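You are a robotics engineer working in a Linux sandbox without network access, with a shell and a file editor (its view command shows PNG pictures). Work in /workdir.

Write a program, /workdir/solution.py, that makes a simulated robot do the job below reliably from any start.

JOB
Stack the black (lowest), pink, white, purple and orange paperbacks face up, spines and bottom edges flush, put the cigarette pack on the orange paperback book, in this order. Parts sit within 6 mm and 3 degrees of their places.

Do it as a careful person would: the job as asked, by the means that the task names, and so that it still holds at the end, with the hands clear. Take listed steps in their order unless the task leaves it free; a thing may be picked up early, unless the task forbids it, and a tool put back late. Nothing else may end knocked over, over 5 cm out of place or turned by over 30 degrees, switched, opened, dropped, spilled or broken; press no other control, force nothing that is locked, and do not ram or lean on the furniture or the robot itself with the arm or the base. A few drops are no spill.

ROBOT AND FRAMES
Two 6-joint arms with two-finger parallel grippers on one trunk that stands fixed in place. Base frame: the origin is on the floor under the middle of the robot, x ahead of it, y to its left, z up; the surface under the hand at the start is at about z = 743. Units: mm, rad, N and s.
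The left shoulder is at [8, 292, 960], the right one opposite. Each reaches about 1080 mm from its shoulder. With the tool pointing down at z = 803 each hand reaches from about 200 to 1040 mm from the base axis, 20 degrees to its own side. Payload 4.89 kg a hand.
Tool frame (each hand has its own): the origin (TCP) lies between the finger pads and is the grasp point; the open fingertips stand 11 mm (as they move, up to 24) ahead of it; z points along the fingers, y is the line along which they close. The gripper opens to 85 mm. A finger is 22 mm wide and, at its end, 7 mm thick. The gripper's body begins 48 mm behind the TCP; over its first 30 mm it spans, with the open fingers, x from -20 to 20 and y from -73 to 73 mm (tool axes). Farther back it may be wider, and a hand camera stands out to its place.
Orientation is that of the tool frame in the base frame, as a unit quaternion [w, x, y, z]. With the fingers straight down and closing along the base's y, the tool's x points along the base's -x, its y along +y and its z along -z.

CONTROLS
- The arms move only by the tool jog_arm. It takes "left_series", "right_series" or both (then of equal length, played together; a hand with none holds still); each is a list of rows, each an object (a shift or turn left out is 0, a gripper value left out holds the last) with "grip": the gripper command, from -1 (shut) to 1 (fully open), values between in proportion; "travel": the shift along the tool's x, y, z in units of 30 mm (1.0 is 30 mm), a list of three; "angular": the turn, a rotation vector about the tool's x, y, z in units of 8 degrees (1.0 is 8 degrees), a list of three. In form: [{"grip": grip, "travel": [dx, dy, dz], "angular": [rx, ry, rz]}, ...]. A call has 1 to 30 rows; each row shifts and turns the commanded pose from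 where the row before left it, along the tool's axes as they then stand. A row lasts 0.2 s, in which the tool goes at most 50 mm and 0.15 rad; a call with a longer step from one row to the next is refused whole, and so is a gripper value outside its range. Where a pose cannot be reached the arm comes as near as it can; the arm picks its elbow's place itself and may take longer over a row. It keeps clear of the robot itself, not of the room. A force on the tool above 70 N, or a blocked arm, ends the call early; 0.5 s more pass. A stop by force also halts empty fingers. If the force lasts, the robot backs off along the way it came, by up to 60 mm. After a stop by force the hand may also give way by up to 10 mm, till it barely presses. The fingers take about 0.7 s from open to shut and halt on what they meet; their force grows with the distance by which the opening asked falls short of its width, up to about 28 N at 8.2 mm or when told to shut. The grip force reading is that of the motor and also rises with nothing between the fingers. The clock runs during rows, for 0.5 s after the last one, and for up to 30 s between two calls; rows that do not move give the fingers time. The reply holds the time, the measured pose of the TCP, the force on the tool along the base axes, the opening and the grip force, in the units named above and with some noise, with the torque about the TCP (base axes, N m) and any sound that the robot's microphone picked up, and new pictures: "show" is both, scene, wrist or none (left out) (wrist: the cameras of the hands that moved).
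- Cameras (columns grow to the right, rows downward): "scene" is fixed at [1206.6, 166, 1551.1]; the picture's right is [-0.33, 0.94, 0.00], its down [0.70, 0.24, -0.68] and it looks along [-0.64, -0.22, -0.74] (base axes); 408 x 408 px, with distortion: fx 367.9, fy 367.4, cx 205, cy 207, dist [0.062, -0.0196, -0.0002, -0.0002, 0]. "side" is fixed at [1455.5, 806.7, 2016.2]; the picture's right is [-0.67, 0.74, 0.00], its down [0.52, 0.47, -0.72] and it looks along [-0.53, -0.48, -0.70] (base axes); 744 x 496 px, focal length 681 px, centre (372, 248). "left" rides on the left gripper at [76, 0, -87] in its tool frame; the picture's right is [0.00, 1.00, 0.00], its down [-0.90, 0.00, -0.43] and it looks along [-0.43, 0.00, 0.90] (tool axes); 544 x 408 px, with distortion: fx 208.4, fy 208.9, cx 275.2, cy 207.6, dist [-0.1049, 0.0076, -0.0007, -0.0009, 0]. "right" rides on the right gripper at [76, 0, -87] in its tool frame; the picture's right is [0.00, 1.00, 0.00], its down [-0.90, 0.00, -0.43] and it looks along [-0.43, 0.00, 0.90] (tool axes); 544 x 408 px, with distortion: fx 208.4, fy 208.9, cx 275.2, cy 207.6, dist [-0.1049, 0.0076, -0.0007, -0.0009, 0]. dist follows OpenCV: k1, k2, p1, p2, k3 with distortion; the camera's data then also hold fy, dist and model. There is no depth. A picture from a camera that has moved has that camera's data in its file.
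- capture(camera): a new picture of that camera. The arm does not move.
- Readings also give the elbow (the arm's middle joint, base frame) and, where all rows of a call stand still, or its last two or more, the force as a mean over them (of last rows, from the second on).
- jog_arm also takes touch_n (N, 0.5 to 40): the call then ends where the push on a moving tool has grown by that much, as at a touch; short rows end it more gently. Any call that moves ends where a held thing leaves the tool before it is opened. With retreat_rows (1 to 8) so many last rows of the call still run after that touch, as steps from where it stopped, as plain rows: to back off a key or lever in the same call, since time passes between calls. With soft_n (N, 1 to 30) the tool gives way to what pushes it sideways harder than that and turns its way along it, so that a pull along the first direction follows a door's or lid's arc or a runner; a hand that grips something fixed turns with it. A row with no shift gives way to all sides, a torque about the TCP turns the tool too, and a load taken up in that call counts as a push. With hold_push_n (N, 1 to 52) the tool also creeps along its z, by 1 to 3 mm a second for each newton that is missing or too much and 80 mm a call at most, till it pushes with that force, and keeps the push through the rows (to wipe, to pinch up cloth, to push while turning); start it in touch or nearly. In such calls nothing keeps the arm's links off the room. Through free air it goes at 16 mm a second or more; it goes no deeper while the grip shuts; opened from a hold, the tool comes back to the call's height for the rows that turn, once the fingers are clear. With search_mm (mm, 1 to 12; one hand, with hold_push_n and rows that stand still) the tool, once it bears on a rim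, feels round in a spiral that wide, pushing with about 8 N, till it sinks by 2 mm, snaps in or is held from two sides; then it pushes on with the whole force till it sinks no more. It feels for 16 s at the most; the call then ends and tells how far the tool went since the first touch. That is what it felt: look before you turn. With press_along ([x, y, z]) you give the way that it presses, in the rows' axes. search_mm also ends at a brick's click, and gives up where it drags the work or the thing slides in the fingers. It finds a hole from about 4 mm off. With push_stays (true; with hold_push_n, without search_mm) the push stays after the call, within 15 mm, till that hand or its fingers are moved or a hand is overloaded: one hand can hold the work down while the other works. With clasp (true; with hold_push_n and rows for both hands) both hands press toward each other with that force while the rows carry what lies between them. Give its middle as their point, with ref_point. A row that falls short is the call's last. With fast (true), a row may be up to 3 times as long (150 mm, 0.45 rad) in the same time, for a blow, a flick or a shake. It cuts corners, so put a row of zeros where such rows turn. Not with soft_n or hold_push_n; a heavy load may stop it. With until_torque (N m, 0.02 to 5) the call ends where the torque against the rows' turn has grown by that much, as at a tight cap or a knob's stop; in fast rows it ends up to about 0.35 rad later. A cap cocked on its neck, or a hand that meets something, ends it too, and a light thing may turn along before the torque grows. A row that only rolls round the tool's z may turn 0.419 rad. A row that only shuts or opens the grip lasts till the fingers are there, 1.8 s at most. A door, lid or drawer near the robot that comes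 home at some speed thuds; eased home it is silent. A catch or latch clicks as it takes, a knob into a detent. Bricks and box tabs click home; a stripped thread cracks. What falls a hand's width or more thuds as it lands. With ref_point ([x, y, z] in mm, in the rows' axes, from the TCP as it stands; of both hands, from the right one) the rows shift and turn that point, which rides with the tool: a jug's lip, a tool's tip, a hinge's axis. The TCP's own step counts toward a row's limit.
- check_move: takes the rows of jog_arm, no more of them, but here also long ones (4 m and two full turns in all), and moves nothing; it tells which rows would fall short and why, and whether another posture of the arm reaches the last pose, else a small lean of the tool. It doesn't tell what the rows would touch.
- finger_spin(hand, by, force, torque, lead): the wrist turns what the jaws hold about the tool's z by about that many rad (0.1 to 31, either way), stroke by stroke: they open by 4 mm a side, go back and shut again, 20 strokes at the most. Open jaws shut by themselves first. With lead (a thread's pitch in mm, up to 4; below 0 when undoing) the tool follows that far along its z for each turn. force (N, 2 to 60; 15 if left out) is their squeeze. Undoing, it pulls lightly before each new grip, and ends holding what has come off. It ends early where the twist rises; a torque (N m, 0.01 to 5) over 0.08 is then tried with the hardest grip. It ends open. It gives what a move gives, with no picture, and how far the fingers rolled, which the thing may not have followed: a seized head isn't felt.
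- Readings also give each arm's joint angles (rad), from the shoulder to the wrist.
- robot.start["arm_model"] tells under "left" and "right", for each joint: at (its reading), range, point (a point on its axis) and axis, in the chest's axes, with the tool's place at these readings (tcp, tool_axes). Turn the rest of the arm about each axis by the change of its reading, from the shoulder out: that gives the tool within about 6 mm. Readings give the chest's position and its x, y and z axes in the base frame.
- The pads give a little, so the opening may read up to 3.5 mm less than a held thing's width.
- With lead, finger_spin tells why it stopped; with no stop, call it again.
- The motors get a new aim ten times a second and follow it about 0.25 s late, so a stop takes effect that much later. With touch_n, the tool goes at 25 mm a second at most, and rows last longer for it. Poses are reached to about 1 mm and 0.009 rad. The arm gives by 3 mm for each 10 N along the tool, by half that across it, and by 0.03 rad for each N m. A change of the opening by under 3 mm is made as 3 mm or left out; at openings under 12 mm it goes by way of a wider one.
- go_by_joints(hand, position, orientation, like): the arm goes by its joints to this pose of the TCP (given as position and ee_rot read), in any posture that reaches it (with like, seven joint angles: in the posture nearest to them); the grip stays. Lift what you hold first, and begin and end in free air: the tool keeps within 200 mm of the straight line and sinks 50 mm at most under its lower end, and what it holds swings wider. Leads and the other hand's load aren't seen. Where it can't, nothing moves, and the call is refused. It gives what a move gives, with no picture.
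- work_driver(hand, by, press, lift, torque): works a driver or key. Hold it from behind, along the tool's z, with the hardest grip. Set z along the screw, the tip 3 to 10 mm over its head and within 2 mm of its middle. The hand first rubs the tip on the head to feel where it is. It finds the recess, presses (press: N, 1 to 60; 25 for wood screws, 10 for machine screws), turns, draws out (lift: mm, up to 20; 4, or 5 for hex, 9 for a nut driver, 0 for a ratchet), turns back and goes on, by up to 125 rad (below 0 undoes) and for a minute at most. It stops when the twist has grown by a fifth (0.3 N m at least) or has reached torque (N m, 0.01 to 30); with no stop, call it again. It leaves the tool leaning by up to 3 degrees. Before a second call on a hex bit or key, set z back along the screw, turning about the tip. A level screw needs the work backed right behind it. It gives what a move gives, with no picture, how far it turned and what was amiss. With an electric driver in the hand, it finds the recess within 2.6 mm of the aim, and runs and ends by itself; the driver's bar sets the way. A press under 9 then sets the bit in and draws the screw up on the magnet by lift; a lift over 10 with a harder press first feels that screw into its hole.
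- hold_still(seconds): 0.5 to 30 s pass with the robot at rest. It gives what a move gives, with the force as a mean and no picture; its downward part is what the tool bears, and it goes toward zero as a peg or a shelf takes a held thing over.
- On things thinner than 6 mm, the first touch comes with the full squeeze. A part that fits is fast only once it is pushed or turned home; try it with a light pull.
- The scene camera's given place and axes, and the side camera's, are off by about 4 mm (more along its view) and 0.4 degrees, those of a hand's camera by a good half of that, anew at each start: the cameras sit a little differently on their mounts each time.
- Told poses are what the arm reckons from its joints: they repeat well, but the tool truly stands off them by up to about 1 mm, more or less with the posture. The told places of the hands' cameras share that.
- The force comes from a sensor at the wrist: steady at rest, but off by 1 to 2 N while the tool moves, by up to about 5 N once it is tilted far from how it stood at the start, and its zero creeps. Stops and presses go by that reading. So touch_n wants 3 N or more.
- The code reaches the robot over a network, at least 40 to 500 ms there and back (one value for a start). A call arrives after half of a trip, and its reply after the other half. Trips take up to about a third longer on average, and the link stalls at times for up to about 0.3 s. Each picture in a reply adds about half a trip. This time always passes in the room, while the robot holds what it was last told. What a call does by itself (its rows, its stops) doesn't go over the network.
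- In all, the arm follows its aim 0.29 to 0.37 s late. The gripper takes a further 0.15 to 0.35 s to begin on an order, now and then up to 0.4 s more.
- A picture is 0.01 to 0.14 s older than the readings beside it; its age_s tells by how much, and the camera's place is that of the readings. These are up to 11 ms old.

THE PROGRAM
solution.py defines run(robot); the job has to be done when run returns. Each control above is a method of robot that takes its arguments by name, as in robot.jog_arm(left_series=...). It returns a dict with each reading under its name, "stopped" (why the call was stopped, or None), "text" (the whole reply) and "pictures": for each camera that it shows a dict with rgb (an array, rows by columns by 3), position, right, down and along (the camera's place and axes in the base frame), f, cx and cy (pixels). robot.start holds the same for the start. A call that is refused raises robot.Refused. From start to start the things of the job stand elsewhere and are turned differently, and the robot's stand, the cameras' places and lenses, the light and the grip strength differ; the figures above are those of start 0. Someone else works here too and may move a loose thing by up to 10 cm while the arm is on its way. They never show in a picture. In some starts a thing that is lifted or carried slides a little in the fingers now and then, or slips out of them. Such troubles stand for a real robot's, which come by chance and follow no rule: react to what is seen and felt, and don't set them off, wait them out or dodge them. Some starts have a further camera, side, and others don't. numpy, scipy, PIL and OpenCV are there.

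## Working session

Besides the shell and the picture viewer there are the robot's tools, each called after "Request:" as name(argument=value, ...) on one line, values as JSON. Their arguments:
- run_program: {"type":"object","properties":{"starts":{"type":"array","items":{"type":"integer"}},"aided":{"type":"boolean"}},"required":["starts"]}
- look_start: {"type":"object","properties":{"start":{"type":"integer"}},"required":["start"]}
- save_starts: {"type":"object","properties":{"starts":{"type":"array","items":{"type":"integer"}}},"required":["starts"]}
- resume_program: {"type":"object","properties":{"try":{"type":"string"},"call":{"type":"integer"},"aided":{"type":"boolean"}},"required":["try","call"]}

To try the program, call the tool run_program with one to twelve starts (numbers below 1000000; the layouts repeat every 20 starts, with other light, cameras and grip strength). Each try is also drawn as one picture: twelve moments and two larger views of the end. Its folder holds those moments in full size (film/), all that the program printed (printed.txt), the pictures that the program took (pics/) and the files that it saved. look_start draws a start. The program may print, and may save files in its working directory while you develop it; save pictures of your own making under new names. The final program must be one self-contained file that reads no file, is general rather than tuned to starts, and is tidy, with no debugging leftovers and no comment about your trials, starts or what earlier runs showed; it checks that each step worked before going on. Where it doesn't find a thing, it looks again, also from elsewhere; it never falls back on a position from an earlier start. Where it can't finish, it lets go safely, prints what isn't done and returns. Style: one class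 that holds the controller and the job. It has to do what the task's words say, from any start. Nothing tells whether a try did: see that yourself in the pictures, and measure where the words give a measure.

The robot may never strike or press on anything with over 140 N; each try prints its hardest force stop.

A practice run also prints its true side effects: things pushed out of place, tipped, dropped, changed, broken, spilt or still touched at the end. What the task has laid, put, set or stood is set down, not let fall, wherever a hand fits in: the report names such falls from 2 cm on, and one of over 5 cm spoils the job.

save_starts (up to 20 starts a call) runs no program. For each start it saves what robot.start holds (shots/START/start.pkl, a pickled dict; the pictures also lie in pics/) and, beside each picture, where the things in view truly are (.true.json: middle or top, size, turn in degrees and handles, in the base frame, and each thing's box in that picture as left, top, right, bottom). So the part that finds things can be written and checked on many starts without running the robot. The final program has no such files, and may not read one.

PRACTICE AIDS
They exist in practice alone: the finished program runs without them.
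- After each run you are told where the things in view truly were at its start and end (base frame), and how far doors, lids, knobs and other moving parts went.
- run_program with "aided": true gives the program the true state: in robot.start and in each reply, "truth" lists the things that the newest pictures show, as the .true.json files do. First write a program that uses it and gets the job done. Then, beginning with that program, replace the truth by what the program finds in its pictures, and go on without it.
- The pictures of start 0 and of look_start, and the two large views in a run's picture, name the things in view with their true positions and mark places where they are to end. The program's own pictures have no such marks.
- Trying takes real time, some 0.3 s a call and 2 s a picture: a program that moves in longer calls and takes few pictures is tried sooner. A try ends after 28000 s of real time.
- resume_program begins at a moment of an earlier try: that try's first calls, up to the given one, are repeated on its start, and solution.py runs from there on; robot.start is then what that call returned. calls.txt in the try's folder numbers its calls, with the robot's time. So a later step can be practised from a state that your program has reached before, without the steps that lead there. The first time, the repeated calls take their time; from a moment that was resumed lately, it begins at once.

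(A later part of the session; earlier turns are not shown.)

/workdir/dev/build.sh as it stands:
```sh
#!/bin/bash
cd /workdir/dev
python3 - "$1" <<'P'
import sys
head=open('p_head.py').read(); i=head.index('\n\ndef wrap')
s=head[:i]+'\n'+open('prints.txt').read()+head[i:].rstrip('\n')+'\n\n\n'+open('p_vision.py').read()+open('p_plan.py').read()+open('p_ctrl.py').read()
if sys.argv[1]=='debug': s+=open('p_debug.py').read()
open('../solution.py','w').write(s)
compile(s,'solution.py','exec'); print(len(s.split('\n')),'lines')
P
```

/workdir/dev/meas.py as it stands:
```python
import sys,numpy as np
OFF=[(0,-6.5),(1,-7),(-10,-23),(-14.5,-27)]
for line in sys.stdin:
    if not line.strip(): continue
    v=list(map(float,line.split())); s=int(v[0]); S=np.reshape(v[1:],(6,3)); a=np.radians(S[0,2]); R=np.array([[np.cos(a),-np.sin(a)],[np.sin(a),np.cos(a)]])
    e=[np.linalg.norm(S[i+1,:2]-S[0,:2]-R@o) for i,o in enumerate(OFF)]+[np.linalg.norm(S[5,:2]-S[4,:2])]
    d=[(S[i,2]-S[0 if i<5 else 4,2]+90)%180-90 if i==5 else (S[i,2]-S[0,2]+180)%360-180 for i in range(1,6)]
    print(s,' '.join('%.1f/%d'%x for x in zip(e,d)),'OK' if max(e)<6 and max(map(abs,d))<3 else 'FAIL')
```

View /tmp/ends.png

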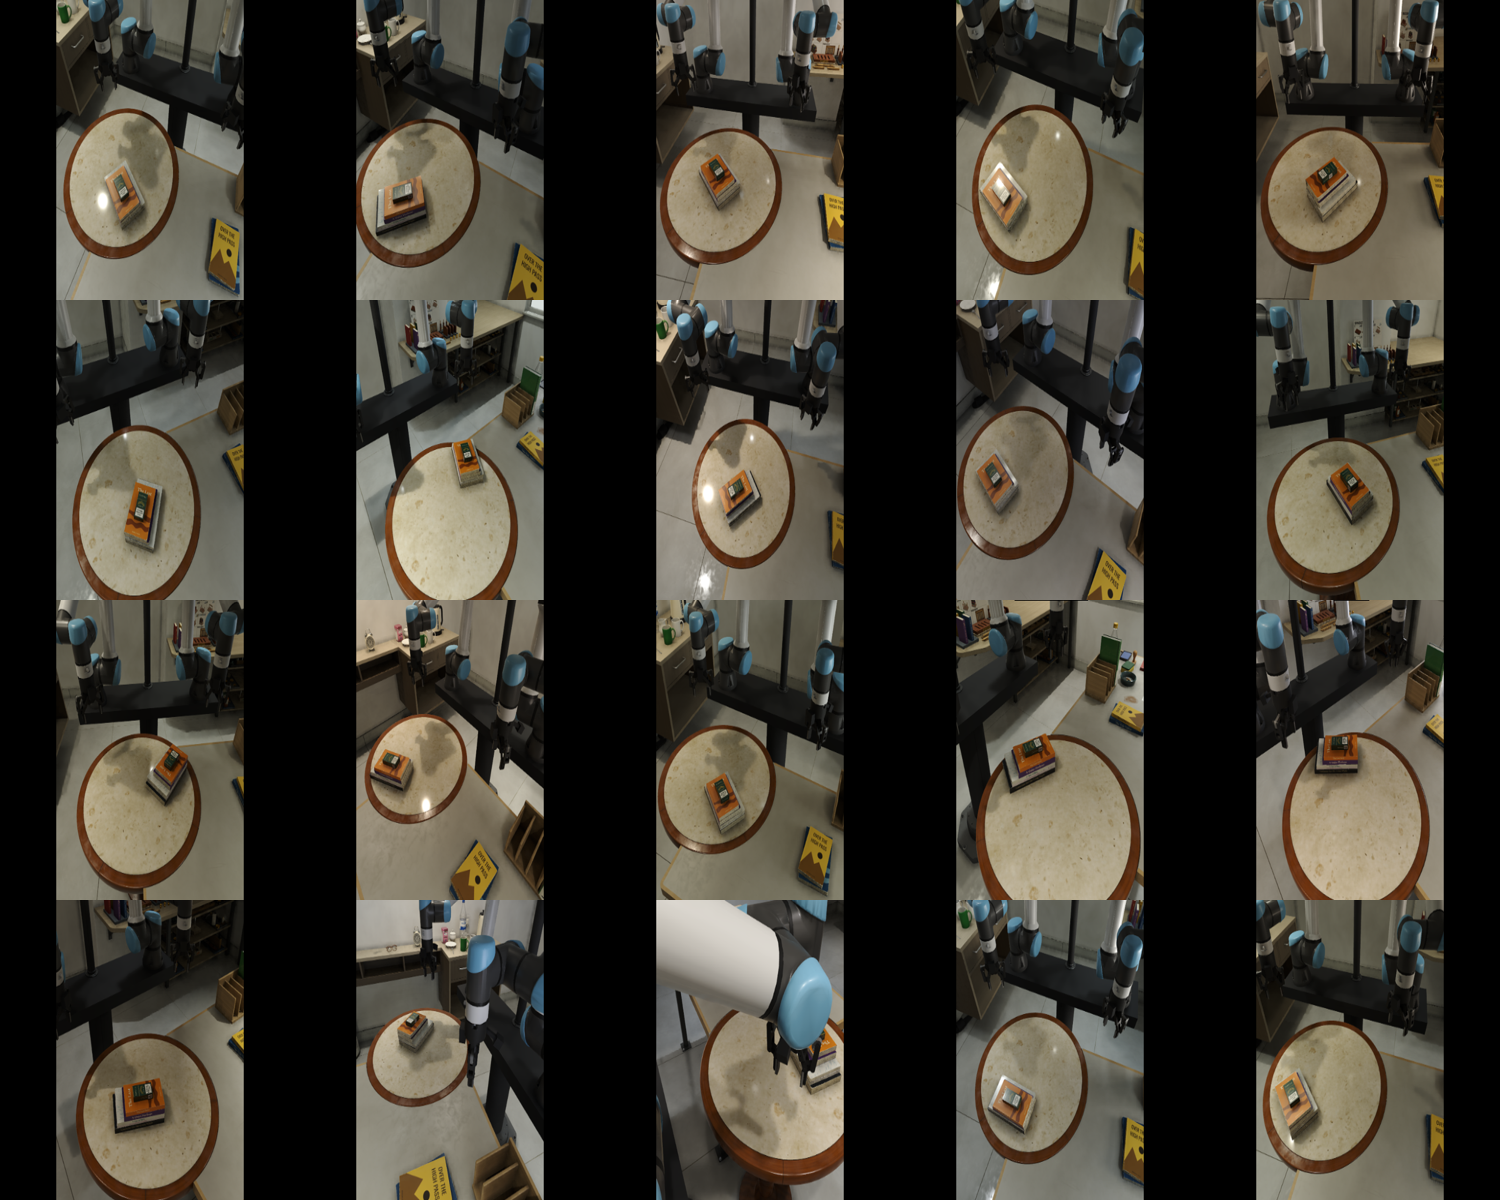

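```bash
cd /workdir; python3 - <<'E'
import ast,re
src=open('solution.py').read(); t=ast.parse(src)
names=[]
for n in ast.walk(t):
    if isinstance(n,(ast.Import,ast.ImportFrom)): names+=[(a.asname or a.name) for a in n.names]
    if isinstance(n,ast.FunctionDef): names.append(n.name)
for n in t.body:
    if isinstance(n,ast.Assign): names+=[x.id for x in n.targets if isinstance(x,ast.Name)]
print([n for n in names if len(re.findall(r'\b'+re.escape(n)+r'\b',src))<2])
for f in ast.walk(t):
    if isinstance(f,ast.FunctionDef):
        st={x.id for x in ast.walk(f) if isinstance(x,ast.Name) and isinstance(x.ctx,ast.Store)}|{a.arg for a in f.args.args}
        ld={x.id for x in ast.walk(f) if isinstance(x,ast.Name) and isinstance(x.ctx,ast.Load)}
        u=st-ld-{'_','self'}
        if u: print(f.name,u)
E
grep -n "coo_matrix\|dijkstra" solution.py; sed -n 66,76p solution.py | cut -c1-130; sed -n 130,150p solution.py | cut -c1-130; sed -n 378,386p solution.py
```

```text
['coo_matrix', 'dijkstra', '__init__']
16:from scipy.sparse import coo_matrix
17:from scipy.sparse.csgraph import dijkstra
    ((520, 330, 1000, 250), (520, -380, 1000, 110)),
    ((820, 230, 960, 150), (820, -260, 960, 210)),
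]

# The print on each top face: grey levels on a 2 mm grid, one byte a cell, deflated.
PRINTS = {
    "black": (
        "eNrtmIFy4yAMRFlJyP//x7cr7KZ35yRN8cx1cqhNxjj2Q0KLEW5t2bJly5a9bOY0m4VEl01iPAoTc5QYlH4NxSYpRGTO+tKvoPig+L1OUmZf"
        "SVLEPYhvZZOe9kHZ5sY+d0r8IIrP6WBA8uVxMdlHI78XUOmn+23KO6Xwsie9XzCtfKf4/LSaft6cUOxfRdR2yuzTvMeDFGm9mHTzGDVvV8gg"
        "7JIE+ttQ/JJJtjsTs2KKK/SybNmyZcuW/Q+GWrvRANy9BF8oBKDryrjRP4N8YX33xAEBohp776h/bSnsqTuisPp3ftL6ZixSzLN7j+RxQNub"
        "4EmMxgOKXhNYenp0ut8jNvfNMzJUCdZh90h/EpGRQgA7b8kyJ1Jh6EariMjnyf5kdI2b4UGJxtgEgyg1TgKy8YRSEVlg96WrXCpKOgfLB8Xp"
        "m5ZXrhG0yz7scg3oRwVuelDHrsA8xis+yL00o6Q/Ahu5OrGuegBCGy4y3YvVPwrthDHTQ4174FnOM7PD7Q7YkePEtlYtCOkOPQWyb8h1M7Cr"
        "HlyBN0UZgvZE7gDOyL2ANodVy2OWY1FtWo6g/5qWByC/9R+Aj6jP+Iz/Pr4AgE5WYQ=="
    ),
}


def wrap(angle):
    return (angle + np.pi) % (2 * np.pi) - np.pi


def unit(angle):
    return np.stack([np.cos(angle), np.sin(angle)], axis=-1)


def turn_z(angle):
    c, s = np.cos(angle), np.sin(angle)
    return np.array([[c, -s, 0], [s, c, 0], [0, 0, 1]])


# ---------------------------------------------------------------- seeing
# A pose is [x, y, z, tilt about x, tilt about y, yaw] of the middle of a top face (mm, rad).
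    beside = (abs(radius - RIM[0] + 15) < 12) | (abs(radius - RIM[1] - 15) < 12)
    score = cv2.filter2D(redness, -1, rim / rim.sum() - beside / beside.sum(), borderType=cv2.BORDER_CONSTANT)
    at = np.unravel_index(np.argmax(score), score.shape)
    return grid[at] if score[at] > 2 * score[np.linalg.norm(grid - grid[at], axis=2) > 50].max() else None


# ---------------------------------------------------------------- planning
# A spot is [x, y, yaw]; arrays of many have these last. A box is a spot and two half sizes; arrays have these first.
# A layout maps names to things (spot, level, top, leaning, fixed). A cost of 1 is about one handling.
```

```bash
cd /workdir; sed -i '/import coo_matrix/d;/import dijkstra/d' dev/p_head.py; bash dev/build.sh final; diff solution.py dev/sol_039.py; cp solution.py dev/sol_041.py
```

```text
1562 lines
15a16,17
> from scipy.sparse import coo_matrix
> from scipy.sparse.csgraph import dijkstra
```

Request:
run_program(starts=[902,904,906,908,909,911,912,913,916,918], aided=false)

```text
start 902: the program ran to its end; ended at 541 s after 355 calls; force stops 0; side effects: none; picture: runs/041_start902/film.png
truly, at the start (base frame, mm): black paperback book middle [729.0, -242.0, 755.0], turned 108.0 degrees; pale pink paperback book middle [652.0, -163.0, 745.0], turned 158.0 degrees; white paperback book middle [463.0, -63.0, 746.0], turned 165.0 degrees; purple paperback book middle [651.0, 176.0, 748.0], turned 78.0 degrees; orange paperback book middle [580.0, 413.0, 747.0], turned -144.0 degrees; cigarette pack middle [870.0, 63.0, 753.0], turned 149.0 degrees; cover of the purple paperback book middle [651.0, 176.0, 762.0], turned to -0.0 degrees (shut 0.0, open 180.0); front half of the purple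 paperback book middle [651.0, 176.0, 757.0], turned to -0.0 degrees (shut 0.0, open 180.0); cover of the black paperback book middle [730.0, -242.0, 771.0], turned to -0.0 degrees (shut 0.0, open 180.0); cover of the orange paperback book middle [580.0, 413.0, 758.0], turned to -0.0 degrees (shut 0.0, open 180.0); front half of the black paperback book middle [730.0, -242.0, 765.0], turned to -0.0 degrees (shut 0.0, open 180.0); front half of the orange paperback book middle [580.0, 413.0, 754.0], turned to -0.0 degrees (shut 0.0, open 180.0); cover of the pale pink paperback book middle [652.0, -163.0, 751.0], turned to -0.0 degrees (shut 0.0, open 180.0); front half of the pale pink paperback book middle [652.0, -163.0, 749.0], turned to -0.0 degrees (shut 0.0, open 180.0); cover of the white paperback book middle [463.0, -63.0, 754.0], turned to -0.0 degrees (shut 0.0, open 180.0); front half of the white paperback book middle [463.0, -63.0, 751.0], turned to -0.0 degrees (shut 0.0, open 180.0)
truly, at the end (base frame, mm): black paperback book middle [850.0, -73.0, 748.0], turned -180.0 degrees; pale pink paperback book middle [848.0, -67.0, 766.0], turned -180.0 degrees; white paperback book middle [849.0, -67.0, 776.0], turned 180.0 degrees; purple paperback book middle [859.0, -50.0, 790.0], turned -180.0 degrees; orange paperback book middle [865.0, -46.0, 809.0], turned -180.0 degrees; cigarette pack middle [866.0, -44.0, 831.0], turned -180.0 degrees; wooden book rack middle [555.0, 710.0, 808.0], turned 180.0 degrees; cover of the yellow paperback book middle [802.0, 562.0, 775.0], turned to -0.0 degrees (shut 0.0, open 180.0); front half of the yellow paperback book middle [802.0, 562.0, 772.0], turned to -0.0 degrees (shut 0.0, open 180.0); yellow paperback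 book middle [802.0, 562.0, 765.0], turned 86.0 degrees; cover of the blue paperback book middle [800.0, 565.0, 760.0], turned to -0.0 degrees (shut 0.0, open 180.0); front half of the blue paperback book middle [800.0, 565.0, 756.0], turned to -0.0 degrees (shut 0.0, open 180.0)
truly, parts that move: cover of the purple paperback book turns from 0 (shut) to 180 (open) degrees: -0 at the start, -0 to -0 on the way, -0 at the end; front half of the purple paperback book turns from 0 (shut) to 180 (open) degrees: -0 at the start, -0 to -0 on the way, -0 at the end; cover of the black paperback book turns from 0 (shut) to 180 (open) degrees: -0 at the start, -0 to -0 on the way, -0 at the end; cover of the orange paperback book turns from 0 (shut) to 180 (open) degrees: -0 at the start, -0 to -0 on the way, -0 at the end; front half of the black paperback book turns from 0 (shut) to 180 (open) degrees: -0 at the start, -0 to -0 on the way, -0 at the end; front half of the orange paperback book turns from 0 (shut) to 180 (open) degrees: -0 at the start, -0 to -0 on the way, -0 at the end; cover of the pale pink paperback book turns from 0 (shut) to 180 (open) degrees: -0 at the start, -0 to -0 on the way, -0 at the end; front half of the pale pink paperback book turns from 0 (shut) to 180 (open) degrees: -0 at the start, -0 to -0 on the way, -0 at the end

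start 904: the program ran to its end; ended at 634 s after 344 calls; force stops 0; side effects: none; picture: runs/041_start904/film.png
truly, at the start (base frame, mm): black paperback book middle [595.0, -384.0, 755.0], turned 88.0 degrees; pale pink paperback book middle [550.0, -283.0, 745.0], turned 138.0 degrees; white paperback book middle [410.0, -159.0, 746.0], turned 157.0 degrees; purple paperback book middle [618.0, 16.0, 748.0], turned -5.0 degrees; orange paperback book middle [603.0, 295.0, 747.0], turned 72.0 degrees; cigarette pack middle [851.0, 2.0, 753.0], turned -158.0 degrees; cover of the black paperback book middle [595.0, -385.0, 771.0], turned to -0.0 degrees (shut 0.0, open 180.0); front half of the black paperback book middle [595.0, -385.0, 765.0], turned to -0.0 degrees (shut 0.0, open 180.0); cover of the pale pink paperback book middle [550.0, -283.0, 751.0], turned to -0.0 degrees (shut 0.0, open 180.0); cover of the purple paperback book middle [618.0, 16.0, 762.0], turned to -0.0 degrees (shut 0.0, open 180.0); front half of the pale pink paperback book middle [550.0, -283.0, 749.0], turned to -0.0 degrees (shut 0.0, open 180.0); front half of the purple paperback book middle [618.0, 16.0, 757.0], turned to -0.0 degrees (shut 0.0, open 180.0); cover of the orange paperback book middle [603.0, 295.0, 758.0], turned to -0.0 degrees (shut 0.0, open 180.0); front half of the orange paperback book middle [603.0, 295.0, 754.0], turned to -0.0 degrees (shut 0.0, open 180.0); cover of the white paperback book middle [410.0, -159.0, 754.0], turned to -0.0 degrees (shut 0.0, open 180.0); front half of the white paperback book middle [410.0, -159.0, 751.0], turned to -0.0 degrees (shut 0.0, open 180.0)
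truly, at the end (base frame, mm): black paperback book middle [660.0, 22.0, 748.0], turned 136.0 degrees; pale pink paperback book middle [665.0, 25.0, 766.0], turned 135.0 degrees; white paperback book middle [665.0, 26.0, 776.0], turned 135.0 degrees; purple paperback book middle [683.0, 32.0, 790.0], turned 135.0 degrees; orange paperback book middle [689.0, 31.0, 809.0], turned 136.0 degrees; cigarette pack middle [691.0, 33.0, 831.0], turned 135.0 degrees; wooden book rack middle [505.0, 610.0, 808.0], turned 180.0 degrees; book middle [515.0, 685.0, 857.0], turned 90.0 degrees; cover of the yellow paperback book middle [752.0, 462.0, 775.0], turned to -0.0 degrees (shut 0.0, open 180.0); front half of the yellow paperback book middle [752.0, 462.0, 772.0], turned to -0.0 degrees (shut 0.0, open 180.0); yellow paperback book middle [752.0, 462.0, 765.0], turned 86.0 degrees; cover of the blue paperback book middle [750.0, 465.0, 760.0], turned to -0.0 degrees (shut 0.0, open 180.0); front half of the blue paperback book middle [750.0, 465.0, 756.0], turned to -0.0 degrees (shut 0.0, open 180.0); blue paperback book middle [750.0, 465.0, 747.0], turned 94.0 degrees; cover of the orange paperback book middle [689.0, 31.0, 820.0], turned to -0.0 degrees (shut 0.0, open 180.0); front half of the orange paperback book middle [689.0, 31.0, 816.0], turned to -0.0 degrees (shut 0.0, open 180.0)
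truly, parts that move: cover of the black paperback book turns from 0 (shut) to 180 (open) degrees: -0 at the start, -0 to -0 on the way, -0 at the end; front half of the black paperback book turns from 0 (shut) to 180 (open) degrees: -0 at the start, -0 to -0 on the way, -0 at the end; cover of the pale pink paperback book turns from 0 (shut) to 180 (open) degrees: -0 at the start, -0 to -0 on the way, -0 at the end; cover of the purple paperback book turns from 0 (shut) to 180 (open) degrees: -0 at the start, -0 to -0 on the way, -0 at the end; front half of the pale pink paperback book turns from 0 (shut) to 180 (open) degrees: -0 at the start, -0 to -0 on the way, -0 at the end; front half of the purple paperback book turns from 0 (shut) to 180 (open) degrees: -0 at the start, -0 to -0 on the way, -0 at the end; cover of the orange paperback book turns from 0 (shut) to 180 (open) degrees: -0 at the start, -0 to -0 on the way, -0 at the end; front half of the orange paperback book turns from 0 (shut) to 180 (open) degrees: -0 at the start, -0 to -0 on the way, -0 at the end

start 906: the program ran to its end; ended at 970 s after 611 calls; force stops 0; side effects: none; picture: runs/041_start906/film.png
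truly, at the start (base frame, mm): black paperback book middle [753.0, -227.0, 755.0], turned 92.0 degrees; pale pink paperback book middle [701.0, -129.0, 745.0], turned 142.0 degrees; white paperback book middle [604.0, 11.0, 746.0], turned 153.0 degrees; purple paperback book middle [702.0, 221.0, 748.0], turned 91.0 degrees; orange paperback book middle [810.0, 433.0, 747.0], turned -6.0 degrees; cigarette pack middle [971.0, 129.0, 753.0], turned 32.0 degrees; cover of the purple paperback book middle [702.0, 221.0, 762.0], turned to -0.0 degrees (shut 0.0, open 180.0); front half of the purple paperback book middle [702.0, 221.0, 757.0], turned to -0.0 degrees (shut 0.0, open 180.0); cover of the black paperback book middle [754.0, -227.0, 771.0], turned to -0.0 degrees (shut 0.0, open 180.0); front half of the black paperback book middle [754.0, -227.0, 765.0], turned to -0.0 degrees (shut 0.0, open 180.0); cover of the pale pink paperback book middle [701.0, -129.0, 751.0], turned to -0.0 degrees (shut 0.0, open 180.0); front half of the pale pink paperback book middle [701.0, -129.0, 749.0], turned to -0.0 degrees (shut 0.0, open 180.0); cover of the orange paperback book middle [810.0, 433.0, 758.0], turned to -0.0 degrees (shut 0.0, open 180.0); front half of the orange paperback book middle [810.0, 433.0, 754.0], turned to -0.0 degrees (shut 0.0, open 180.0); cover of the white paperback book middle [604.0, 11.0, 754.0], turned to -0.0 degrees (shut 0.0, open 180.0); front half of the white paperback book middle [604.0, 11.0, 751.0], turned to -0.0 degrees (shut 0.0, open 180.0)
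truly, at the end (base frame, mm): black paperback book middle [840.0, 119.0, 748.0], turned 150.0 degrees; pale pink paperback book middle [843.0, 123.0, 766.0], turned 149.0 degrees; white paperback book middle [843.0, 124.0, 776.0], turned 149.0 degrees; purple paperback book middle [860.0, 133.0, 790.0], turned 149.0 degrees; orange paperback book middle [866.0, 133.0, 809.0], turned 149.0 degrees; cigarette pack middle [866.0, 135.0, 831.0], turned 149.0 degrees
truly, parts that move: cover of the purple paperback book turns from 0 (shut) to 180 (open) degrees: -0 at the start, -0 to -0 on the way, -0 at the end; front half of the purple paperback book turns from 0 (shut) to 180 (open) degrees: -0 at the start, -0 to -0 on the way, -0 at the end; cover of the black paperback book turns from 0 (shut) to 180 (open) degrees: -0 at the start, -0 to -0 on the way, -0 at the end; front half of the black paperback book turns from 0 (shut) to 180 (open) degrees: -0 at the start, -0 to -0 on the way, -0 at the end; cover of the pale pink paperback book turns from 0 (shut) to 180 (open) degrees: -0 at the start, -0 to -0 on the way, -0 at the end; front half of the pale pink paperback book turns from 0 (shut) to 180 (open) degrees: -0 at the start, -0 to -0 on the way, -0 at the end; cover of the orange paperback book turns from 0 (shut) to 180 (open) degrees: -0 at the start, -0 to -0 on the way, -0 at the end; front half of the orange paperback book turns from 0 (shut) to 180 (open) degrees: -0 at the start, -0 to -0 on the way, -0 at the end

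start 908: the program ran to its end; ended at 474 s after 295 calls; force stops 0; side effects: none; picture: runs/041_start908/film.png
truly, at the start (base frame, mm): black paperback book middle [667.0, -286.0, 755.0], turned 117.0 degrees; pale pink paperback book middle [578.0, -219.0, 745.0], turned 167.0 degrees; white paperback book middle [410.0, -109.0, 746.0], turned 157.0 degrees; purple paperback book middle [556.0, 121.0, 748.0], turned 87.0 degrees; orange paperback book middle [568.0, 343.0, 747.0], turned 179.0 degrees; cigarette pack middle [856.0, 43.0, 753.0], turned -144.0 degrees; cover of the pale pink paperback book middle [578.0, -219.0, 751.0], turned to -0.0 degrees (shut 0.0, open 180.0); front half of the pale pink paperback book middle [578.0, -219.0, 749.0], turned to -0.0 degrees (shut 0.0, open 180.0); cover of the purple paperback book middle [556.0, 121.0, 762.0], turned to -0.0 degrees (shut 0.0, open 180.0); cover of the black paperback book middle [667.0, -286.0, 771.0], turned to -0.0 degrees (shut 0.0, open 180.0); front half of the purple paperback book middle [556.0, 121.0, 757.0], turned to -0.0 degrees (shut 0.0, open 180.0); front half of the black paperback book middle [667.0, -286.0, 765.0], turned to -0.0 degrees (shut 0.0, open 180.0); cover of the white paperback book middle [410.0, -109.0, 754.0], turned to -0.0 degrees (shut 0.0, open 180.0); front half of the white paperback book middle [410.0, -109.0, 751.0], turned to -0.0 degrees (shut 0.0, open 180.0); cover of the orange paperback book middle [568.0, 343.0, 758.0], turned to -0.0 degrees (shut 0.0, open 180.0); front half of the orange paperback book middle [568.0, 343.0, 754.0], turned to -0.0 degrees (shut 0.0, open 180.0)
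truly, at the end (base frame, mm): black paperback book middle [755.0, -156.0, 748.0], turned 168.0 degrees; pale pink paperback book middle [756.0, -151.0, 766.0], turned 168.0 degrees; white paperback book middle [755.0, -150.0, 776.0], turned 168.0 degrees; purple paperback book middle [770.0, -136.0, 790.0], turned 168.0 degrees; orange paperback book middle [776.0, -134.0, 809.0], turned 168.0 degrees; cigarette pack middle [777.0, -132.0, 831.0], turned 168.0 degrees; wooden book rack middle [505.0, 660.0, 808.0], turned 180.0 degrees; cigarette pack lid middle [768.0, -173.0, 834.0], turned to -0.0 degrees (shut 0.0, open 150.0); cover of the yellow paperback book middle [752.0, 512.0, 775.0], turned to -0.0 degrees (shut 0.0, open 180.0); front half of the yellow paperback book middle [752.0, 512.0, 772.0], turned to -0.0 degrees (shut 0.0, open 180.0); yellow paperback book middle [752.0, 512.0, 765.0], turned 86.0 degrees; cover of the blue paperback book middle [750.0, 515.0, 760.0], turned to -0.0 degrees (shut 0.0, open 180.0); front half of the blue paperback book middle [750.0, 515.0, 756.0], turned to -0.0 degrees (shut 0.0, open 180.0); blue paperback book middle [750.0, 515.0, 747.0], turned 94.0 degrees; cover of the white paperback book middle [755.0, -150.0, 784.0], turned to -0.0 degrees (shut 0.0, open 180.0); front half of the white paperback book middle [755.0, -150.0, 781.0], turned to -0.0 degrees (shut 0.0, open 180.0)
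truly, parts that move: cover of the pale pink paperback book turns from 0 (shut) to 180 (open) degrees: -0 at the start, -0 to -0 on the way, -0 at the end; front half of the pale pink paperback book turns from 0 (shut) to 180 (open) degrees: -0 at the start, -0 to -0 on the way, -0 at the end; cover of the purple paperback book turns from 0 (shut) to 180 (open) degrees: -0 at the start, -0 to -0 on the way, -0 at the end; cover of the black paperback book turns from 0 (shut) to 180 (open) degrees: -0 at the start, -0 to -0 on the way, -0 at the end; front half of the purple paperback book turns from 0 (shut) to 180 (open) degrees: -0 at the start, -0 to -0 on the way, -0 at the end; front half of the black paperback book turns from 0 (shut) to 180 (open) degrees: -0 at the start, -0 to -0 on the way, -0 at the end; cover of the white paperback book turns from 0 (shut) to 180 (open) degrees: -0 at the start, -0 to -0 on the way, -0 at the end; front half of the white paperback book turns from 0 (shut) to 180 (open) degrees: -0 at the start, -0 to -0 on the way, -0 at the end

start 909: the program ran to its end; ended at 813 s after 448 calls; force stops 0; side effects: none; picture: runs/041_start909/film.png
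truly, at the start (base frame, mm): black paperback book middle [783.0, -365.0, 755.0], turned 105.0 degrees; pale pink paperback book middle [709.0, -282.0, 745.0], turned 155.0 degrees; white paperback book middle [512.0, -149.0, 746.0], turned 149.0 degrees; purple paperback book middle [643.0, 76.0, 748.0], turned 102.0 degrees; orange paperback book middle [655.0, 319.0, 747.0], turned 168.0 degrees; cigarette pack middle [873.0, 54.0, 753.0], turned 169.0 degrees; cover of the purple paperback book middle [643.0, 76.0, 762.0], turned to -0.0 degrees (shut 0.0, open 180.0); front half of the purple paperback book middle [643.0, 76.0, 757.0], turned to -0.0 degrees (shut 0.0, open 180.0); cover of the orange paperback book middle [655.0, 319.0, 758.0], turned to -0.0 degrees (shut 0.0, open 180.0); front half of the orange paperback book middle [655.0, 319.0, 754.0], turned to -0.0 degrees (shut 0.0, open 180.0); cigarette pack lid middle [865.0, 13.0, 756.0], turned to -0.0 degrees (shut 0.0, open 150.0); cover of the white paperback book middle [512.0, -149.0, 754.0], turned to -0.0 degrees (shut 0.0, open 180.0); front half of the white paperback book middle [512.0, -149.0, 751.0], turned to -0.0 degrees (shut 0.0, open 180.0); cover of the pale pink paperback book middle [709.0, -282.0, 751.0], turned to -0.0 degrees (shut 0.0, open 180.0); front half of the pale pink paperback book middle [709.0, -282.0, 749.0], turned to -0.0 degrees (shut 0.0, open 180.0); cover of the black paperback book middle [784.0, -365.0, 771.0], turned to -0.0 degrees (shut 0.0, open 180.0)
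truly, at the end (base frame, mm): black paperback book middle [815.0, -105.0, 748.0], turned 94.0 degrees; pale pink paperback book middle [821.0, -105.0, 766.0], turned 94.0 degrees; white paperback book middle [821.0, -105.0, 776.0], turned 94.0 degrees; purple paperback book middle [839.0, -114.0, 790.0], turned 94.0 degrees; orange paperback book middle [843.0, -119.0, 809.0], turned 94.0 degrees; cigarette pack middle [845.0, -119.0, 831.0], turned 94.0 degrees; wooden book rack middle [605.0, 610.0, 808.0], turned -180.0 degrees; book middle [615.0, 685.0, 857.0], turned 90.0 degrees; cigarette pack lid middle [803.0, -121.0, 834.0], turned to -0.0 degrees (shut 0.0, open 150.0); cover of the yellow paperback book middle [852.0, 462.0, 775.0], turned to -0.0 degrees (shut 0.0, open 180.0); front half of the yellow paperback book middle [852.0, 462.0, 772.0], turned to -0.0 degrees (shut 0.0, open 180.0); yellow paperback book middle [852.0, 462.0, 765.0], turned 86.0 degrees; cover of the blue paperback book middle [850.0, 465.0, 760.0], turned to -0.0 degrees (shut 0.0, open 180.0)
truly, parts that move: cover of the purple paperback book turns from 0 (shut) to 180 (open) degrees: -0 at the start, -0 to -0 on the way, -0 at the end; front half of the purple paperback book turns from 0 (shut) to 180 (open) degrees: -0 at the start, -0 to -0 on the way, -0 at the end; cover of the orange paperback book turns from 0 (shut) to 180 (open) degrees: -0 at the start, -0 to -0 on the way, -0 at the end; front half of the orange paperback book turns from 0 (shut) to 180 (open) degrees: -0 at the start, -0 to -0 on the way, -0 at the end; cigarette pack lid turns from 0 (shut) to 150 (open) degrees: -0 at the start, -0 to -0 on the way, -0 at the end; cover of the white paperback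 book turns from 0 (shut) to 180 (open) degrees: -0 at the start, -0 to -0 on the way, -0 at the end; front half of the white paperback book turns from 0 (shut) to 180 (open) degrees: -0 at the start, -0 to -0 on the way, -0 at the end; cover of the pale pink paperback book turns from 0 (shut) to 180 (open) degrees: -0 at the start, -0 to -0 on the way, -0 at the end

start 911: the program ran to its end; ended at 598 s after 400 calls; force stops 0; side effects: none; picture: runs/041_start911/film.png
truly, at the start (base frame, mm): black paperback book middle [664.0, -367.0, 755.0], turned 100.0 degrees; pale pink paperback book middle [598.0, -278.0, 745.0], turned 150.0 degrees; white paperback book middle [410.0, -158.0, 746.0], turned 157.0 degrees; purple paperback book middle [637.0, 31.0, 748.0], turned -143.0 degrees; orange paperback book middle [521.0, 313.0, 747.0], turned 29.0 degrees; cigarette pack middle [871.0, -84.0, 753.0], turned -38.0 degrees; cover of the pale pink paperback book middle [598.0, -278.0, 751.0], turned to -0.0 degrees (shut 0.0, open 180.0); front half of the pale pink paperback book middle [598.0, -278.0, 749.0], turned to -0.0 degrees (shut 0.0, open 180.0); cover of the black paperback book middle [664.0, -367.0, 771.0], turned to -0.0 degrees (shut 0.0, open 180.0); front half of the black paperback book middle [664.0, -367.0, 765.0], turned to -0.0 degrees (shut 0.0, open 180.0); cover of the purple paperback book middle [637.0, 31.0, 762.0], turned to -0.0 degrees (shut 0.0, open 180.0); cover of the white paperback book middle [410.0, -158.0, 754.0], turned to -0.0 degrees (shut 0.0, open 180.0); front half of the purple paperback book middle [637.0, 31.0, 757.0], turned to -0.0 degrees (shut 0.0, open 180.0); front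 half of the white paperback book middle [410.0, -158.0, 751.0], turned to -0.0 degrees (shut 0.0, open 180.0); cover of the orange paperback book middle [521.0, 313.0, 758.0], turned to -0.0 degrees (shut 0.0, open 180.0); front half of the orange paperback book middle [521.0, 313.0, 754.0], turned to -0.0 degrees (shut 0.0, open 180.0)
truly, at the end (base frame, mm): black paperback book middle [730.0, -70.0, 748.0], turned 55.0 degrees; pale pink paperback book middle [735.0, -76.0, 766.0], turned 55.0 degrees; white paperback book middle [736.0, -75.0, 776.0], turned 54.0 degrees; purple paperback book middle [742.0, -91.0, 790.0], turned 54.0 degrees; orange paperback book middle [743.0, -97.0, 809.0], turned 54.0 degrees; cigarette pack middle [743.0, -97.0, 831.0], turned 54.0 degrees; wooden book rack middle [505.0, 610.0, 808.0], turned -180.0 degrees; book middle [515.0, 685.0, 857.0], turned 90.0 degrees; cover of the yellow paperback book middle [752.0, 462.0, 775.0], turned to -0.0 degrees (shut 0.0, open 180.0); front half of the yellow paperback book middle [752.0, 462.0, 772.0], turned to -0.0 degrees (shut 0.0, open 180.0); yellow paperback book middle [752.0, 462.0, 765.0], turned 86.0 degrees; cover of the blue paperback book middle [750.0, 465.0, 760.0], turned to -0.0 degrees (shut 0.0, open 180.0); front half of the blue paperback book middle [750.0, 465.0, 756.0], turned to -0.0 degrees (shut 0.0, open 180.0); blue paperback book middle [750.0, 465.0, 747.0], turned 94.0 degrees; cigarette pack lid middle [709.0, -73.0, 834.0], turned to -0.0 degrees (shut 0.0, open 150.0); cover of the orange paperback book middle [743.0, -97.0, 820.0], turned to -0.0 degrees (shut 0.0, open 180.0)
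truly, parts that move: cover of the pale pink paperback book turns from 0 (shut) to 180 (open) degrees: -0 at the start, -0 to -0 on the way, -0 at the end; front half of the pale pink paperback book turns from 0 (shut) to 180 (open) degrees: -0 at the start, -0 to -0 on the way, -0 at the end; cover of the black paperback book turns from 0 (shut) to 180 (open) degrees: -0 at the start, -0 to -0 on the way, -0 at the end; front half of the black paperback book turns from 0 (shut) to 180 (open) degrees: -0 at the start, -0 to -0 on the way, -0 at the end; cover of the purple paperback book turns from 0 (shut) to 180 (open) degrees: -0 at the start, -0 to -0 on the way, -0 at the end; cover of the white paperback book turns from 0 (shut) to 180 (open) degrees: -0 at the start, -0 to -0 on the way, -0 at the end; front half of the purple paperback book turns from 0 (shut) to 180 (open) degrees: -0 at the start, -0 to -0 on the way, -0 at the end; front half of the white paperback book turns from 0 (shut) to 180 (open) degrees: -0 at the start, -0 to -0 on the way, -0 at the end

start 912: the program ran to its end; ended at 694 s after 399 calls; force stops 0; side effects: none; picture: runs/041_start912/film.png
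truly, at the start (base frame, mm): black paperback book middle [657.0, -356.0, 755.0], turned 114.0 degrees; pale pink paperback book middle [572.0, -286.0, 745.0], turned 164.0 degrees; white paperback book middle [412.0, -158.0, 746.0], turned 165.0 degrees; purple paperback book middle [580.0, 75.0, 748.0], turned 78.0 degrees; orange paperback book middle [529.0, 315.0, 747.0], turned -17.0 degrees; cigarette pack middle [842.0, -80.0, 753.0], turned 50.0 degrees; cover of the black paperback book middle [658.0, -357.0, 771.0], turned to -0.0 degrees (shut 0.0, open 180.0); front half of the black paperback book middle [658.0, -357.0, 765.0], turned to -0.0 degrees (shut 0.0, open 180.0); cover of the purple paperback book middle [580.0, 75.0, 762.0], turned to -0.0 degrees (shut 0.0, open 180.0); front half of the purple paperback book middle [580.0, 75.0, 757.0], turned to -0.0 degrees (shut 0.0, open 180.0); cover of the orange paperback book middle [529.0, 315.0, 758.0], turned to -0.0 degrees (shut 0.0, open 180.0); cover of the pale pink paperback book middle [572.0, -286.0, 751.0], turned to -0.0 degrees (shut 0.0, open 180.0); front half of the pale pink paperback book middle [572.0, -286.0, 749.0], turned to -0.0 degrees (shut 0.0, open 180.0); front half of the orange paperback book middle [529.0, 315.0, 754.0], turned to -0.0 degrees (shut 0.0, open 180.0)
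truly, at the end (base frame, mm): black paperback book middle [758.0, -61.0, 748.0], turned 144.0 degrees; pale pink paperback book middle [762.0, -57.0, 766.0], turned 143.0 degrees; white paperback book middle [762.0, -55.0, 776.0], turned 143.0 degrees; purple paperback book middle [781.0, -50.0, 790.0], turned 143.0 degrees; orange paperback book middle [786.0, -46.0, 809.0], turned 143.0 degrees; cigarette pack middle [787.0, -45.0, 831.0], turned 143.0 degrees; wooden book rack middle [505.0, 610.0, 808.0], turned -180.0 degrees; book middle [515.0, 685.0, 857.0], turned 90.0 degrees; cover of the yellow paperback book middle [752.0, 462.0, 775.0], turned to -0.0 degrees (shut 0.0, open 180.0); front half of the yellow paperback book middle [752.0, 462.0, 772.0], turned to -0.0 degrees (shut 0.0, open 180.0); yellow paperback book middle [752.0, 462.0, 765.0], turned 86.0 degrees; cover of the blue paperback book middle [750.0, 465.0, 760.0], turned to -0.0 degrees (shut 0.0, open 180.0); front half of the blue paperback book middle [750.0, 465.0, 756.0], turned to -0.0 degrees (shut 0.0, open 180.0); blue paperback book middle [750.0, 465.0, 747.0], turned 94.0 degrees; cigarette pack lid middle [762.0, -79.0, 834.0], turned to -0.0 degrees (shut 0.0, open 150.0)
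truly, parts that move: cover of the black paperback book turns from 0 (shut) to 180 (open) degrees: -0 at the start, -0 to -0 on the way, -0 at the end; front half of the black paperback book turns from 0 (shut) to 180 (open) degrees: -0 at the start, -0 to -0 on the way, -0 at the end; cover of the purple paperback book turns from 0 (shut) to 180 (open) degrees: -0 at the start, -0 to -0 on the way, -0 at the end; front half of the purple paperback book turns from 0 (shut) to 180 (open) degrees: -0 at the start, -0 to -0 on the way, -0 at the end; cover of the orange paperback book turns from 0 (shut) to 180 (open) degrees: -0 at the start, -0 to -0 on the way, -0 at the end; cover of the pale pink paperback book turns from 0 (shut) to 180 (open) degrees: -0 at the start, -0 to -0 on the way, -0 at the end; front half of the pale pink paperback book turns from 0 (shut) to 180 (open) degrees: -0 at the start, -0 to -0 on the way, -0 at the end; front half of the orange paperback book turns from 0 (shut) to 180 (open) degrees: -0 at the start, -0 to -0 on the way, -0 at the end

start 913: the program ran to its end; ended at 787 s after 534 calls; force stops 0; side effects: none; picture: runs/041_start913/film.png
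truly, at the start (base frame, mm): black paperback book middle [824.0, -322.0, 755.0], turned 102.0 degrees; pale pink paperback book middle [756.0, -234.0, 745.0], turned 152.0 degrees; white paperback book middle [563.0, -90.0, 746.0], turned 149.0 degrees; purple paperback book middle [774.0, 79.0, 748.0], turned 177.0 degrees; orange paperback book middle [754.0, 348.0, 747.0], turned -102.0 degrees; cigarette pack middle [956.0, 61.0, 753.0], turned 115.0 degrees; cover of the white paperback book middle [563.0, -90.0, 754.0], turned to -0.0 degrees (shut 0.0, open 180.0); front half of the white paperback book middle [563.0, -90.0, 751.0], turned to -0.0 degrees (shut 0.0, open 180.0); cover of the purple paperback book middle [774.0, 79.0, 762.0], turned to -0.0 degrees (shut 0.0, open 180.0); front half of the purple paperback book middle [774.0, 79.0, 757.0], turned to -0.0 degrees (shut 0.0, open 180.0); cover of the orange paperback book middle [754.0, 348.0, 758.0], turned to -0.0 degrees (shut 0.0, open 180.0); front half of the orange paperback book middle [754.0, 348.0, 754.0], turned to -0.0 degrees (shut 0.0, open 180.0); cover of the pale pink paperback book middle [756.0, -234.0, 751.0], turned to -0.0 degrees (shut 0.0, open 180.0); front half of the pale pink paperback book middle [756.0, -234.0, 749.0], turned to -0.0 degrees (shut 0.0, open 180.0); cover of the black paperback book middle [825.0, -322.0, 771.0], turned to -0.0 degrees (shut 0.0, open 180.0); front half of the black paperback book middle [825.0, -322.0, 765.0], turned to -0.0 degrees (shut 0.0, open 180.0)
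truly, at the end (base frame, mm): black paperback book middle [725.0, -151.0, 748.0], turned 171.0 degrees; pale pink paperback book middle [725.0, -146.0, 766.0], turned 171.0 degrees; white paperback book middle [725.0, -145.0, 776.0], turned 171.0 degrees; purple paperback book middle [739.0, -131.0, 790.0], turned 171.0 degrees; orange paperback book middle [744.0, -128.0, 809.0], turned 171.0 degrees; cigarette pack middle [744.0, -127.0, 831.0], turned 171.0 degrees; cigarette pack lid middle [737.0, -168.0, 834.0], turned to -0.0 degrees (shut 0.0, open 150.0); cover of the white paperback book middle [725.0, -145.0, 784.0], turned to -0.0 degrees (shut 0.0, open 180.0); front half of the white paperback book middle [725.0, -145.0, 781.0], turned to -0.0 degrees (shut 0.0, open 180.0); cover of the pale pink paperback book middle [725.0, -146.0, 772.0], turned to -0.0 degrees (shut 0.0, open 180.0); cover of the orange paperback book middle [744.0, -128.0, 820.0], turned to -0.0 degrees (shut 0.0, open 180.0); front half of the pale pink paperback book middle [725.0, -146.0, 770.0], turned to -0.0 degrees (shut 0.0, open 180.0); cover of the black paperback book middle [725.0, -151.0, 763.0], turned to -0.0 degrees (shut 0.0, open 180.0); cover of the purple paperback book middle [739.0, -131.0, 804.0], turned to -0.0 degrees (shut 0.0, open 180.0); front half of the orange paperback book middle [744.0, -128.0, 816.0], turned to -0.0 degrees (shut 0.0, open 180.0); front half of the purple paperback book middle [739.0, -131.0, 799.0], turned to -0.0 degrees (shut 0.0, open 180.0)
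truly, parts that move: cover of the white paperback book turns from 0 (shut) to 180 (open) degrees: -0 at the start, -0 to -0 on the way, -0 at the end; front half of the white paperback book turns from 0 (shut) to 180 (open) degrees: -0 at the start, -0 to -0 on the way, -0 at the end; cover of the purple paperback book turns from 0 (shut) to 180 (open) degrees: -0 at the start, -0 to -0 on the way, -0 at the end; front half of the purple paperback book turns from 0 (shut) to 180 (open) degrees: -0 at the start, -0 to -0 on the way, -0 at the end; cover of the orange paperback book turns from 0 (shut) to 180 (open) degrees: -0 at the start, -0 to -0 on the way, -0 at the end; front half of the orange paperback book turns from 0 (shut) to 180 (open) degrees: -0 at the start, -0 to -0 on the way, -0 at the end; cover of the pale pink paperback book turns from 0 (shut) to 180 (open) degrees: -0 at the start, -0 to -0 on the way, -0 at the end; front half of the pale pink paperback book turns from 0 (shut) to 180 (open) degrees: -0 at the start, -0 to -0 on the way, -0 at the end

start 916: the program ran to its end; ended at 552 s after 334 calls; force stops 0; side effects: none; picture: runs/041_start916/film.png
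truly, at the start (base frame, mm): black paperback book middle [590.0, -367.0, 755.0], turned 90.0 degrees; pale pink paperback book middle [540.0, -268.0, 745.0], turned 140.0 degrees; white paperback book middle [388.0, -136.0, 746.0], turned 139.0 degrees; purple paperback book middle [491.0, 113.0, 748.0], turned 73.0 degrees; orange paperback book middle [491.0, 308.0, 747.0], turned -85.0 degrees; cigarette pack middle [795.0, -115.0, 753.0], turned 66.0 degrees; cover of the black paperback book middle [590.0, -368.0, 771.0], turned to -0.0 degrees (shut 0.0, open 180.0); front half of the black paperback book middle [590.0, -368.0, 765.0], turned to -0.0 degrees (shut 0.0, open 180.0); cover of the pale pink paperback book middle [540.0, -268.0, 751.0], turned to -0.0 degrees (shut 0.0, open 180.0); front half of the pale pink paperback book middle [540.0, -268.0, 749.0], turned to -0.0 degrees (shut 0.0, open 180.0); cover of the purple paperback book middle [491.0, 113.0, 762.0], turned to -0.0 degrees (shut 0.0, open 180.0); front half of the purple paperback book middle [491.0, 113.0, 757.0], turned to -0.0 degrees (shut 0.0, open 180.0); cover of the orange paperback book middle [491.0, 308.0, 758.0], turned to -0.0 degrees (shut 0.0, open 180.0); front half of the orange paperback book middle [491.0, 308.0, 754.0], turned to -0.0 degrees (shut 0.0, open 180.0); cover of the white paperback book middle [388.0, -136.0, 754.0], turned to -0.0 degrees (shut 0.0, open 180.0); front half of the white paperback book middle [388.0, -136.0, 751.0], turned to -0.0 degrees (shut 0.0, open 180.0)
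truly, at the end (base frame, mm): black paperback book middle [680.0, -19.0, 748.0], turned 134.0 degrees; pale pink paperback book middle [685.0, -16.0, 766.0], turned 134.0 degrees; white paperback book middle [684.0, -12.0, 776.0], turned 134.0 degrees; purple paperback book middle [704.0, -9.0, 790.0], turned 134.0 degrees; orange paperback book middle [709.0, -13.0, 809.0], turned 134.0 degrees; cigarette pack middle [711.0, -11.0, 831.0], turned 135.0 degrees; wooden book rack middle [455.0, 610.0, 808.0], turned -180.0 degrees; cover of the yellow paperback book middle [702.0, 462.0, 775.0], turned to -0.0 degrees (shut 0.0, open 180.0); front half of the yellow paperback book middle [702.0, 462.0, 772.0], turned to -0.0 degrees (shut 0.0, open 180.0); yellow paperback book middle [702.0, 462.0, 765.0], turned 86.0 degrees; cover of the blue paperback book middle [700.0, 465.0, 760.0], turned to -0.0 degrees (shut 0.0, open 180.0); front half of the blue paperback book middle [700.0, 465.0, 756.0], turned to -0.0 degrees (shut 0.0, open 180.0); blue paperback book middle [700.0, 465.0, 747.0], turned 94.0 degrees; book middle [465.0, 685.0, 857.0], turned 90.0 degrees; cigarette pack lid middle [681.0, -40.0, 834.0], turned to -0.0 degrees (shut 0.0, open 150.0); cover of the orange paperback book middle [709.0, -13.0, 820.0], turned to -0.0 degrees (shut 0.0, open 180.0)
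truly, parts that move: cover of the black paperback book turns from 0 (shut) to 180 (open) degrees: -0 at the start, -0 to -0 on the way, -0 at the end; front half of the black paperback book turns from 0 (shut) to 180 (open) degrees: -0 at the start, -0 to -0 on the way, -0 at the end; cover of the pale pink paperback book turns from 0 (shut) to 180 (open) degrees: -0 at the start, -0 to -0 on the way, -0 at the end; front half of the pale pink paperback book turns from 0 (shut) to 180 (open) degrees: -0 at the start, -0 to -0 on the way, -0 at the end; cover of the purple paperback book turns from 0 (shut) to 180 (open) degrees: -0 at the start, -0 to -0 on the way, -0 at the end; front half of the purple paperback book turns from 0 (shut) to 180 (open) degrees: -0 at the start, -0 to -0 on the way, -0 at the end; cover of the orange paperback book turns from 0 (shut) to 180 (open) degrees: -0 at the start, -0 to -0 on the way, -0 at the end; front half of the orange paperback book turns from 0 (shut) to 180 (open) degrees: -0 at the start, -0 to -0 on the way, -0 at the end

start 918: the program ran to its end; ended at 528 s after 355 calls; force stops 0; side effects: none; picture: runs/041_start918/film.png
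truly, at the start (base frame, mm): black paperback book middle [668.0, -282.0, 755.0], turned 103.0 degrees; pale pink paperback book middle [598.0, -195.0, 745.0], turned 153.0 degrees; white paperback book middle [410.0, -59.0, 746.0], turned 157.0 degrees; purple paperback book middle [588.0, 160.0, 748.0], turned 81.0 degrees; orange paperback book middle [644.0, 394.0, 747.0], turned -67.0 degrees; cigarette pack middle [766.0, 188.0, 753.0], turned -91.0 degrees; cover of the black paperback book middle [668.0, -282.0, 771.0], turned to -0.0 degrees (shut 0.0, open 180.0); front half of the black paperback book middle [668.0, -282.0, 765.0], turned to -0.0 degrees (shut 0.0, open 180.0); cover of the purple paperback book middle [588.0, 160.0, 762.0], turned to -0.0 degrees (shut 0.0, open 180.0); front half of the purple paperback book middle [588.0, 160.0, 757.0], turned to -0.0 degrees (shut 0.0, open 180.0); cover of the pale pink paperback book middle [598.0, -195.0, 751.0], turned to -0.0 degrees (shut 0.0, open 180.0); front half of the pale pink paperback book middle [598.0, -195.0, 749.0], turned to -0.0 degrees (shut 0.0, open 180.0); cover of the orange paperback book middle [644.0, 394.0, 758.0], turned to -0.0 degrees (shut 0.0, open 180.0); front half of the orange paperback book middle [644.0, 394.0, 754.0], turned to -0.0 degrees (shut 0.0, open 180.0); cigarette pack lid middle [808.0, 187.0, 756.0], turned to -0.0 degrees (shut 0.0, open 150.0); cover of the yellow paperback book middle [752.0, 562.0, 775.0], turned to -0.0 degrees (shut 0.0, open 180.0)
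truly, at the end (base frame, mm): black paperback book middle [807.0, -107.0, 748.0], turned 176.0 degrees; pale pink paperback book middle [807.0, -100.0, 766.0], turned 175.0 degrees; white paperback book middle [807.0, -100.0, 776.0], turned 175.0 degrees; purple paperback book middle [819.0, -85.0, 790.0], turned 175.0 degrees; orange paperback book middle [824.0, -82.0, 809.0], turned 175.0 degrees; cigarette pack middle [824.0, -81.0, 831.0], turned 176.0 degrees; cover of the yellow paperback book middle [752.0, 562.0, 775.0], turned to -0.0 degrees (shut 0.0, open 180.0); wooden book rack middle [505.0, 710.0, 808.0], turned 180.0 degrees; front half of the yellow paperback book middle [752.0, 562.0, 772.0], turned to -0.0 degrees (shut 0.0, open 180.0); yellow paperback book middle [752.0, 562.0, 765.0], turned 86.0 degrees; cover of the blue paperback book middle [750.0, 565.0, 760.0], turned to -0.0 degrees (shut 0.0, open 180.0); front half of the blue paperback book middle [750.0, 565.0, 756.0], turned to -0.0 degrees (shut 0.0, open 180.0); blue paperback book middle [750.0, 565.0, 747.0], turned 94.0 degrees; cigarette pack lid middle [821.0, -122.0, 834.0], turned to -0.0 degrees (shut 0.0, open 150.0)
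truly, parts that move: cover of the black paperback book turns from 0 (shut) to 180 (open) degrees: -0 at the start, -0 to -0 on the way, -0 at the end; front half of the black paperback book turns from 0 (shut) to 180 (open) degrees: -0 at the start, -0 to -0 on the way, -0 at the end; cover of the purple paperback book turns from 0 (shut) to 180 (open) degrees: -0 at the start, -0 to -0 on the way, -0 at the end; front half of the purple paperback book turns from 0 (shut) to 180 (open) degrees: -0 at the start, -0 to -0 on the way, -0 at the end; cover of the pale pink paperback book turns from 0 (shut) to 180 (open) degrees: -0 at the start, -0 to -0 on the way, -0 at the end; front half of the pale pink paperback book turns from 0 (shut) to 180 (open) degrees: -0 at the start, -0 to -0 on the way, -0 at the end; cover of the orange paperback book turns from 0 (shut) to 180 (open) degrees: -0 at the start, -0 to -0 on the way, -0 at the end; front half of the orange paperback book turns from 0 (shut) to 180 (open) degrees: -0 at the start, -0 to -0 on the way, -0 at the end
```

```bash
cd /workdir; python3 dev/meas.py <<E
902 850 -73 -180 848 -67 -180 849 -67 180 859 -50 -180 865 -46 -180 866 -44 -180
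904 660 22 136 665 25 135 665 26 135 683 32 135 689 31 136 691 33 135
906 840 119 150 843 123 149 843 124 149 860 133 149 866 133 149 866 135 149
908 755 -156 168 756 -151 168 755 -150 168 770 -136 168 776 -134 168 777 -132 168
909 815 -105 94 821 -105 94 821 -105 94 839 -114 94 843 -119 94 845 -119 94
911 730 -70 55 735 -76 55 736 -75 54 742 -91 54 743 -97 54 743 -97 54
912 758 -61 144 762 -57 143 762 -55 143 781 -50 143 786 -46 143 787 -45 143
913 725 -151 171 725 -146 171 725 -145 171 739 -131 171 744 -128 171 744 -127 171
916 680 -19 134 685 -16 134 684 -12 134 704 -9 134 709 -13 134 711 -11 135
918 807 -107 176 807 -100 175 807 -100 175 819 -85 175 824 -82 175 824 -81 176
E
cat runs/041_*/printed.txt; cmp solution.py runs/041_start918/solution.py && echo same
python3 - <<'E'
from PIL import Image
import glob
W=Image.new('RGB',(5*320,2*240))
for i,d in enumerate(sorted(glob.glob('runs/041_*'))):
    W.paste(Image.open(sorted(glob.glob(d+'/film/*.png'))[-1]).convert('RGB').resize((320,240)),(i%5*320,i//5*240))
W.save('/tmp/ends.png')
E
```

```text
902 2.1/0 1.0/0 1.0/0 0.5/0 2.2/0 OK
904 1.7/-1 1.9/-1 0.4/-1 0.4/0 2.8/-1 OK
906 1.6/-1 1.6/-1 0.9/-1 2.1/-1 2.0/0 OK
908 1.4/0 1.2/0 0.6/0 1.8/0 2.2/0 OK
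909 0.7/0 1.7/0 0.7/0 1.4/0 2.0/0 OK
911 2.3/0 1.8/-1 1.2/-1 0.9/-1 0.0/0 OK
912 1.3/-1 0.7/-1 2.2/-1 1.7/-1 1.4/0 OK
913 1.7/0 1.1/0 1.3/0 1.5/0 1.0/0 OK
916 1.5/0 1.5/0 1.3/0 2.4/0 2.8/1 OK
918 0.7/-1 0.5/-1 0.5/-1 1.1/-1 1.0/1 OK
same
```

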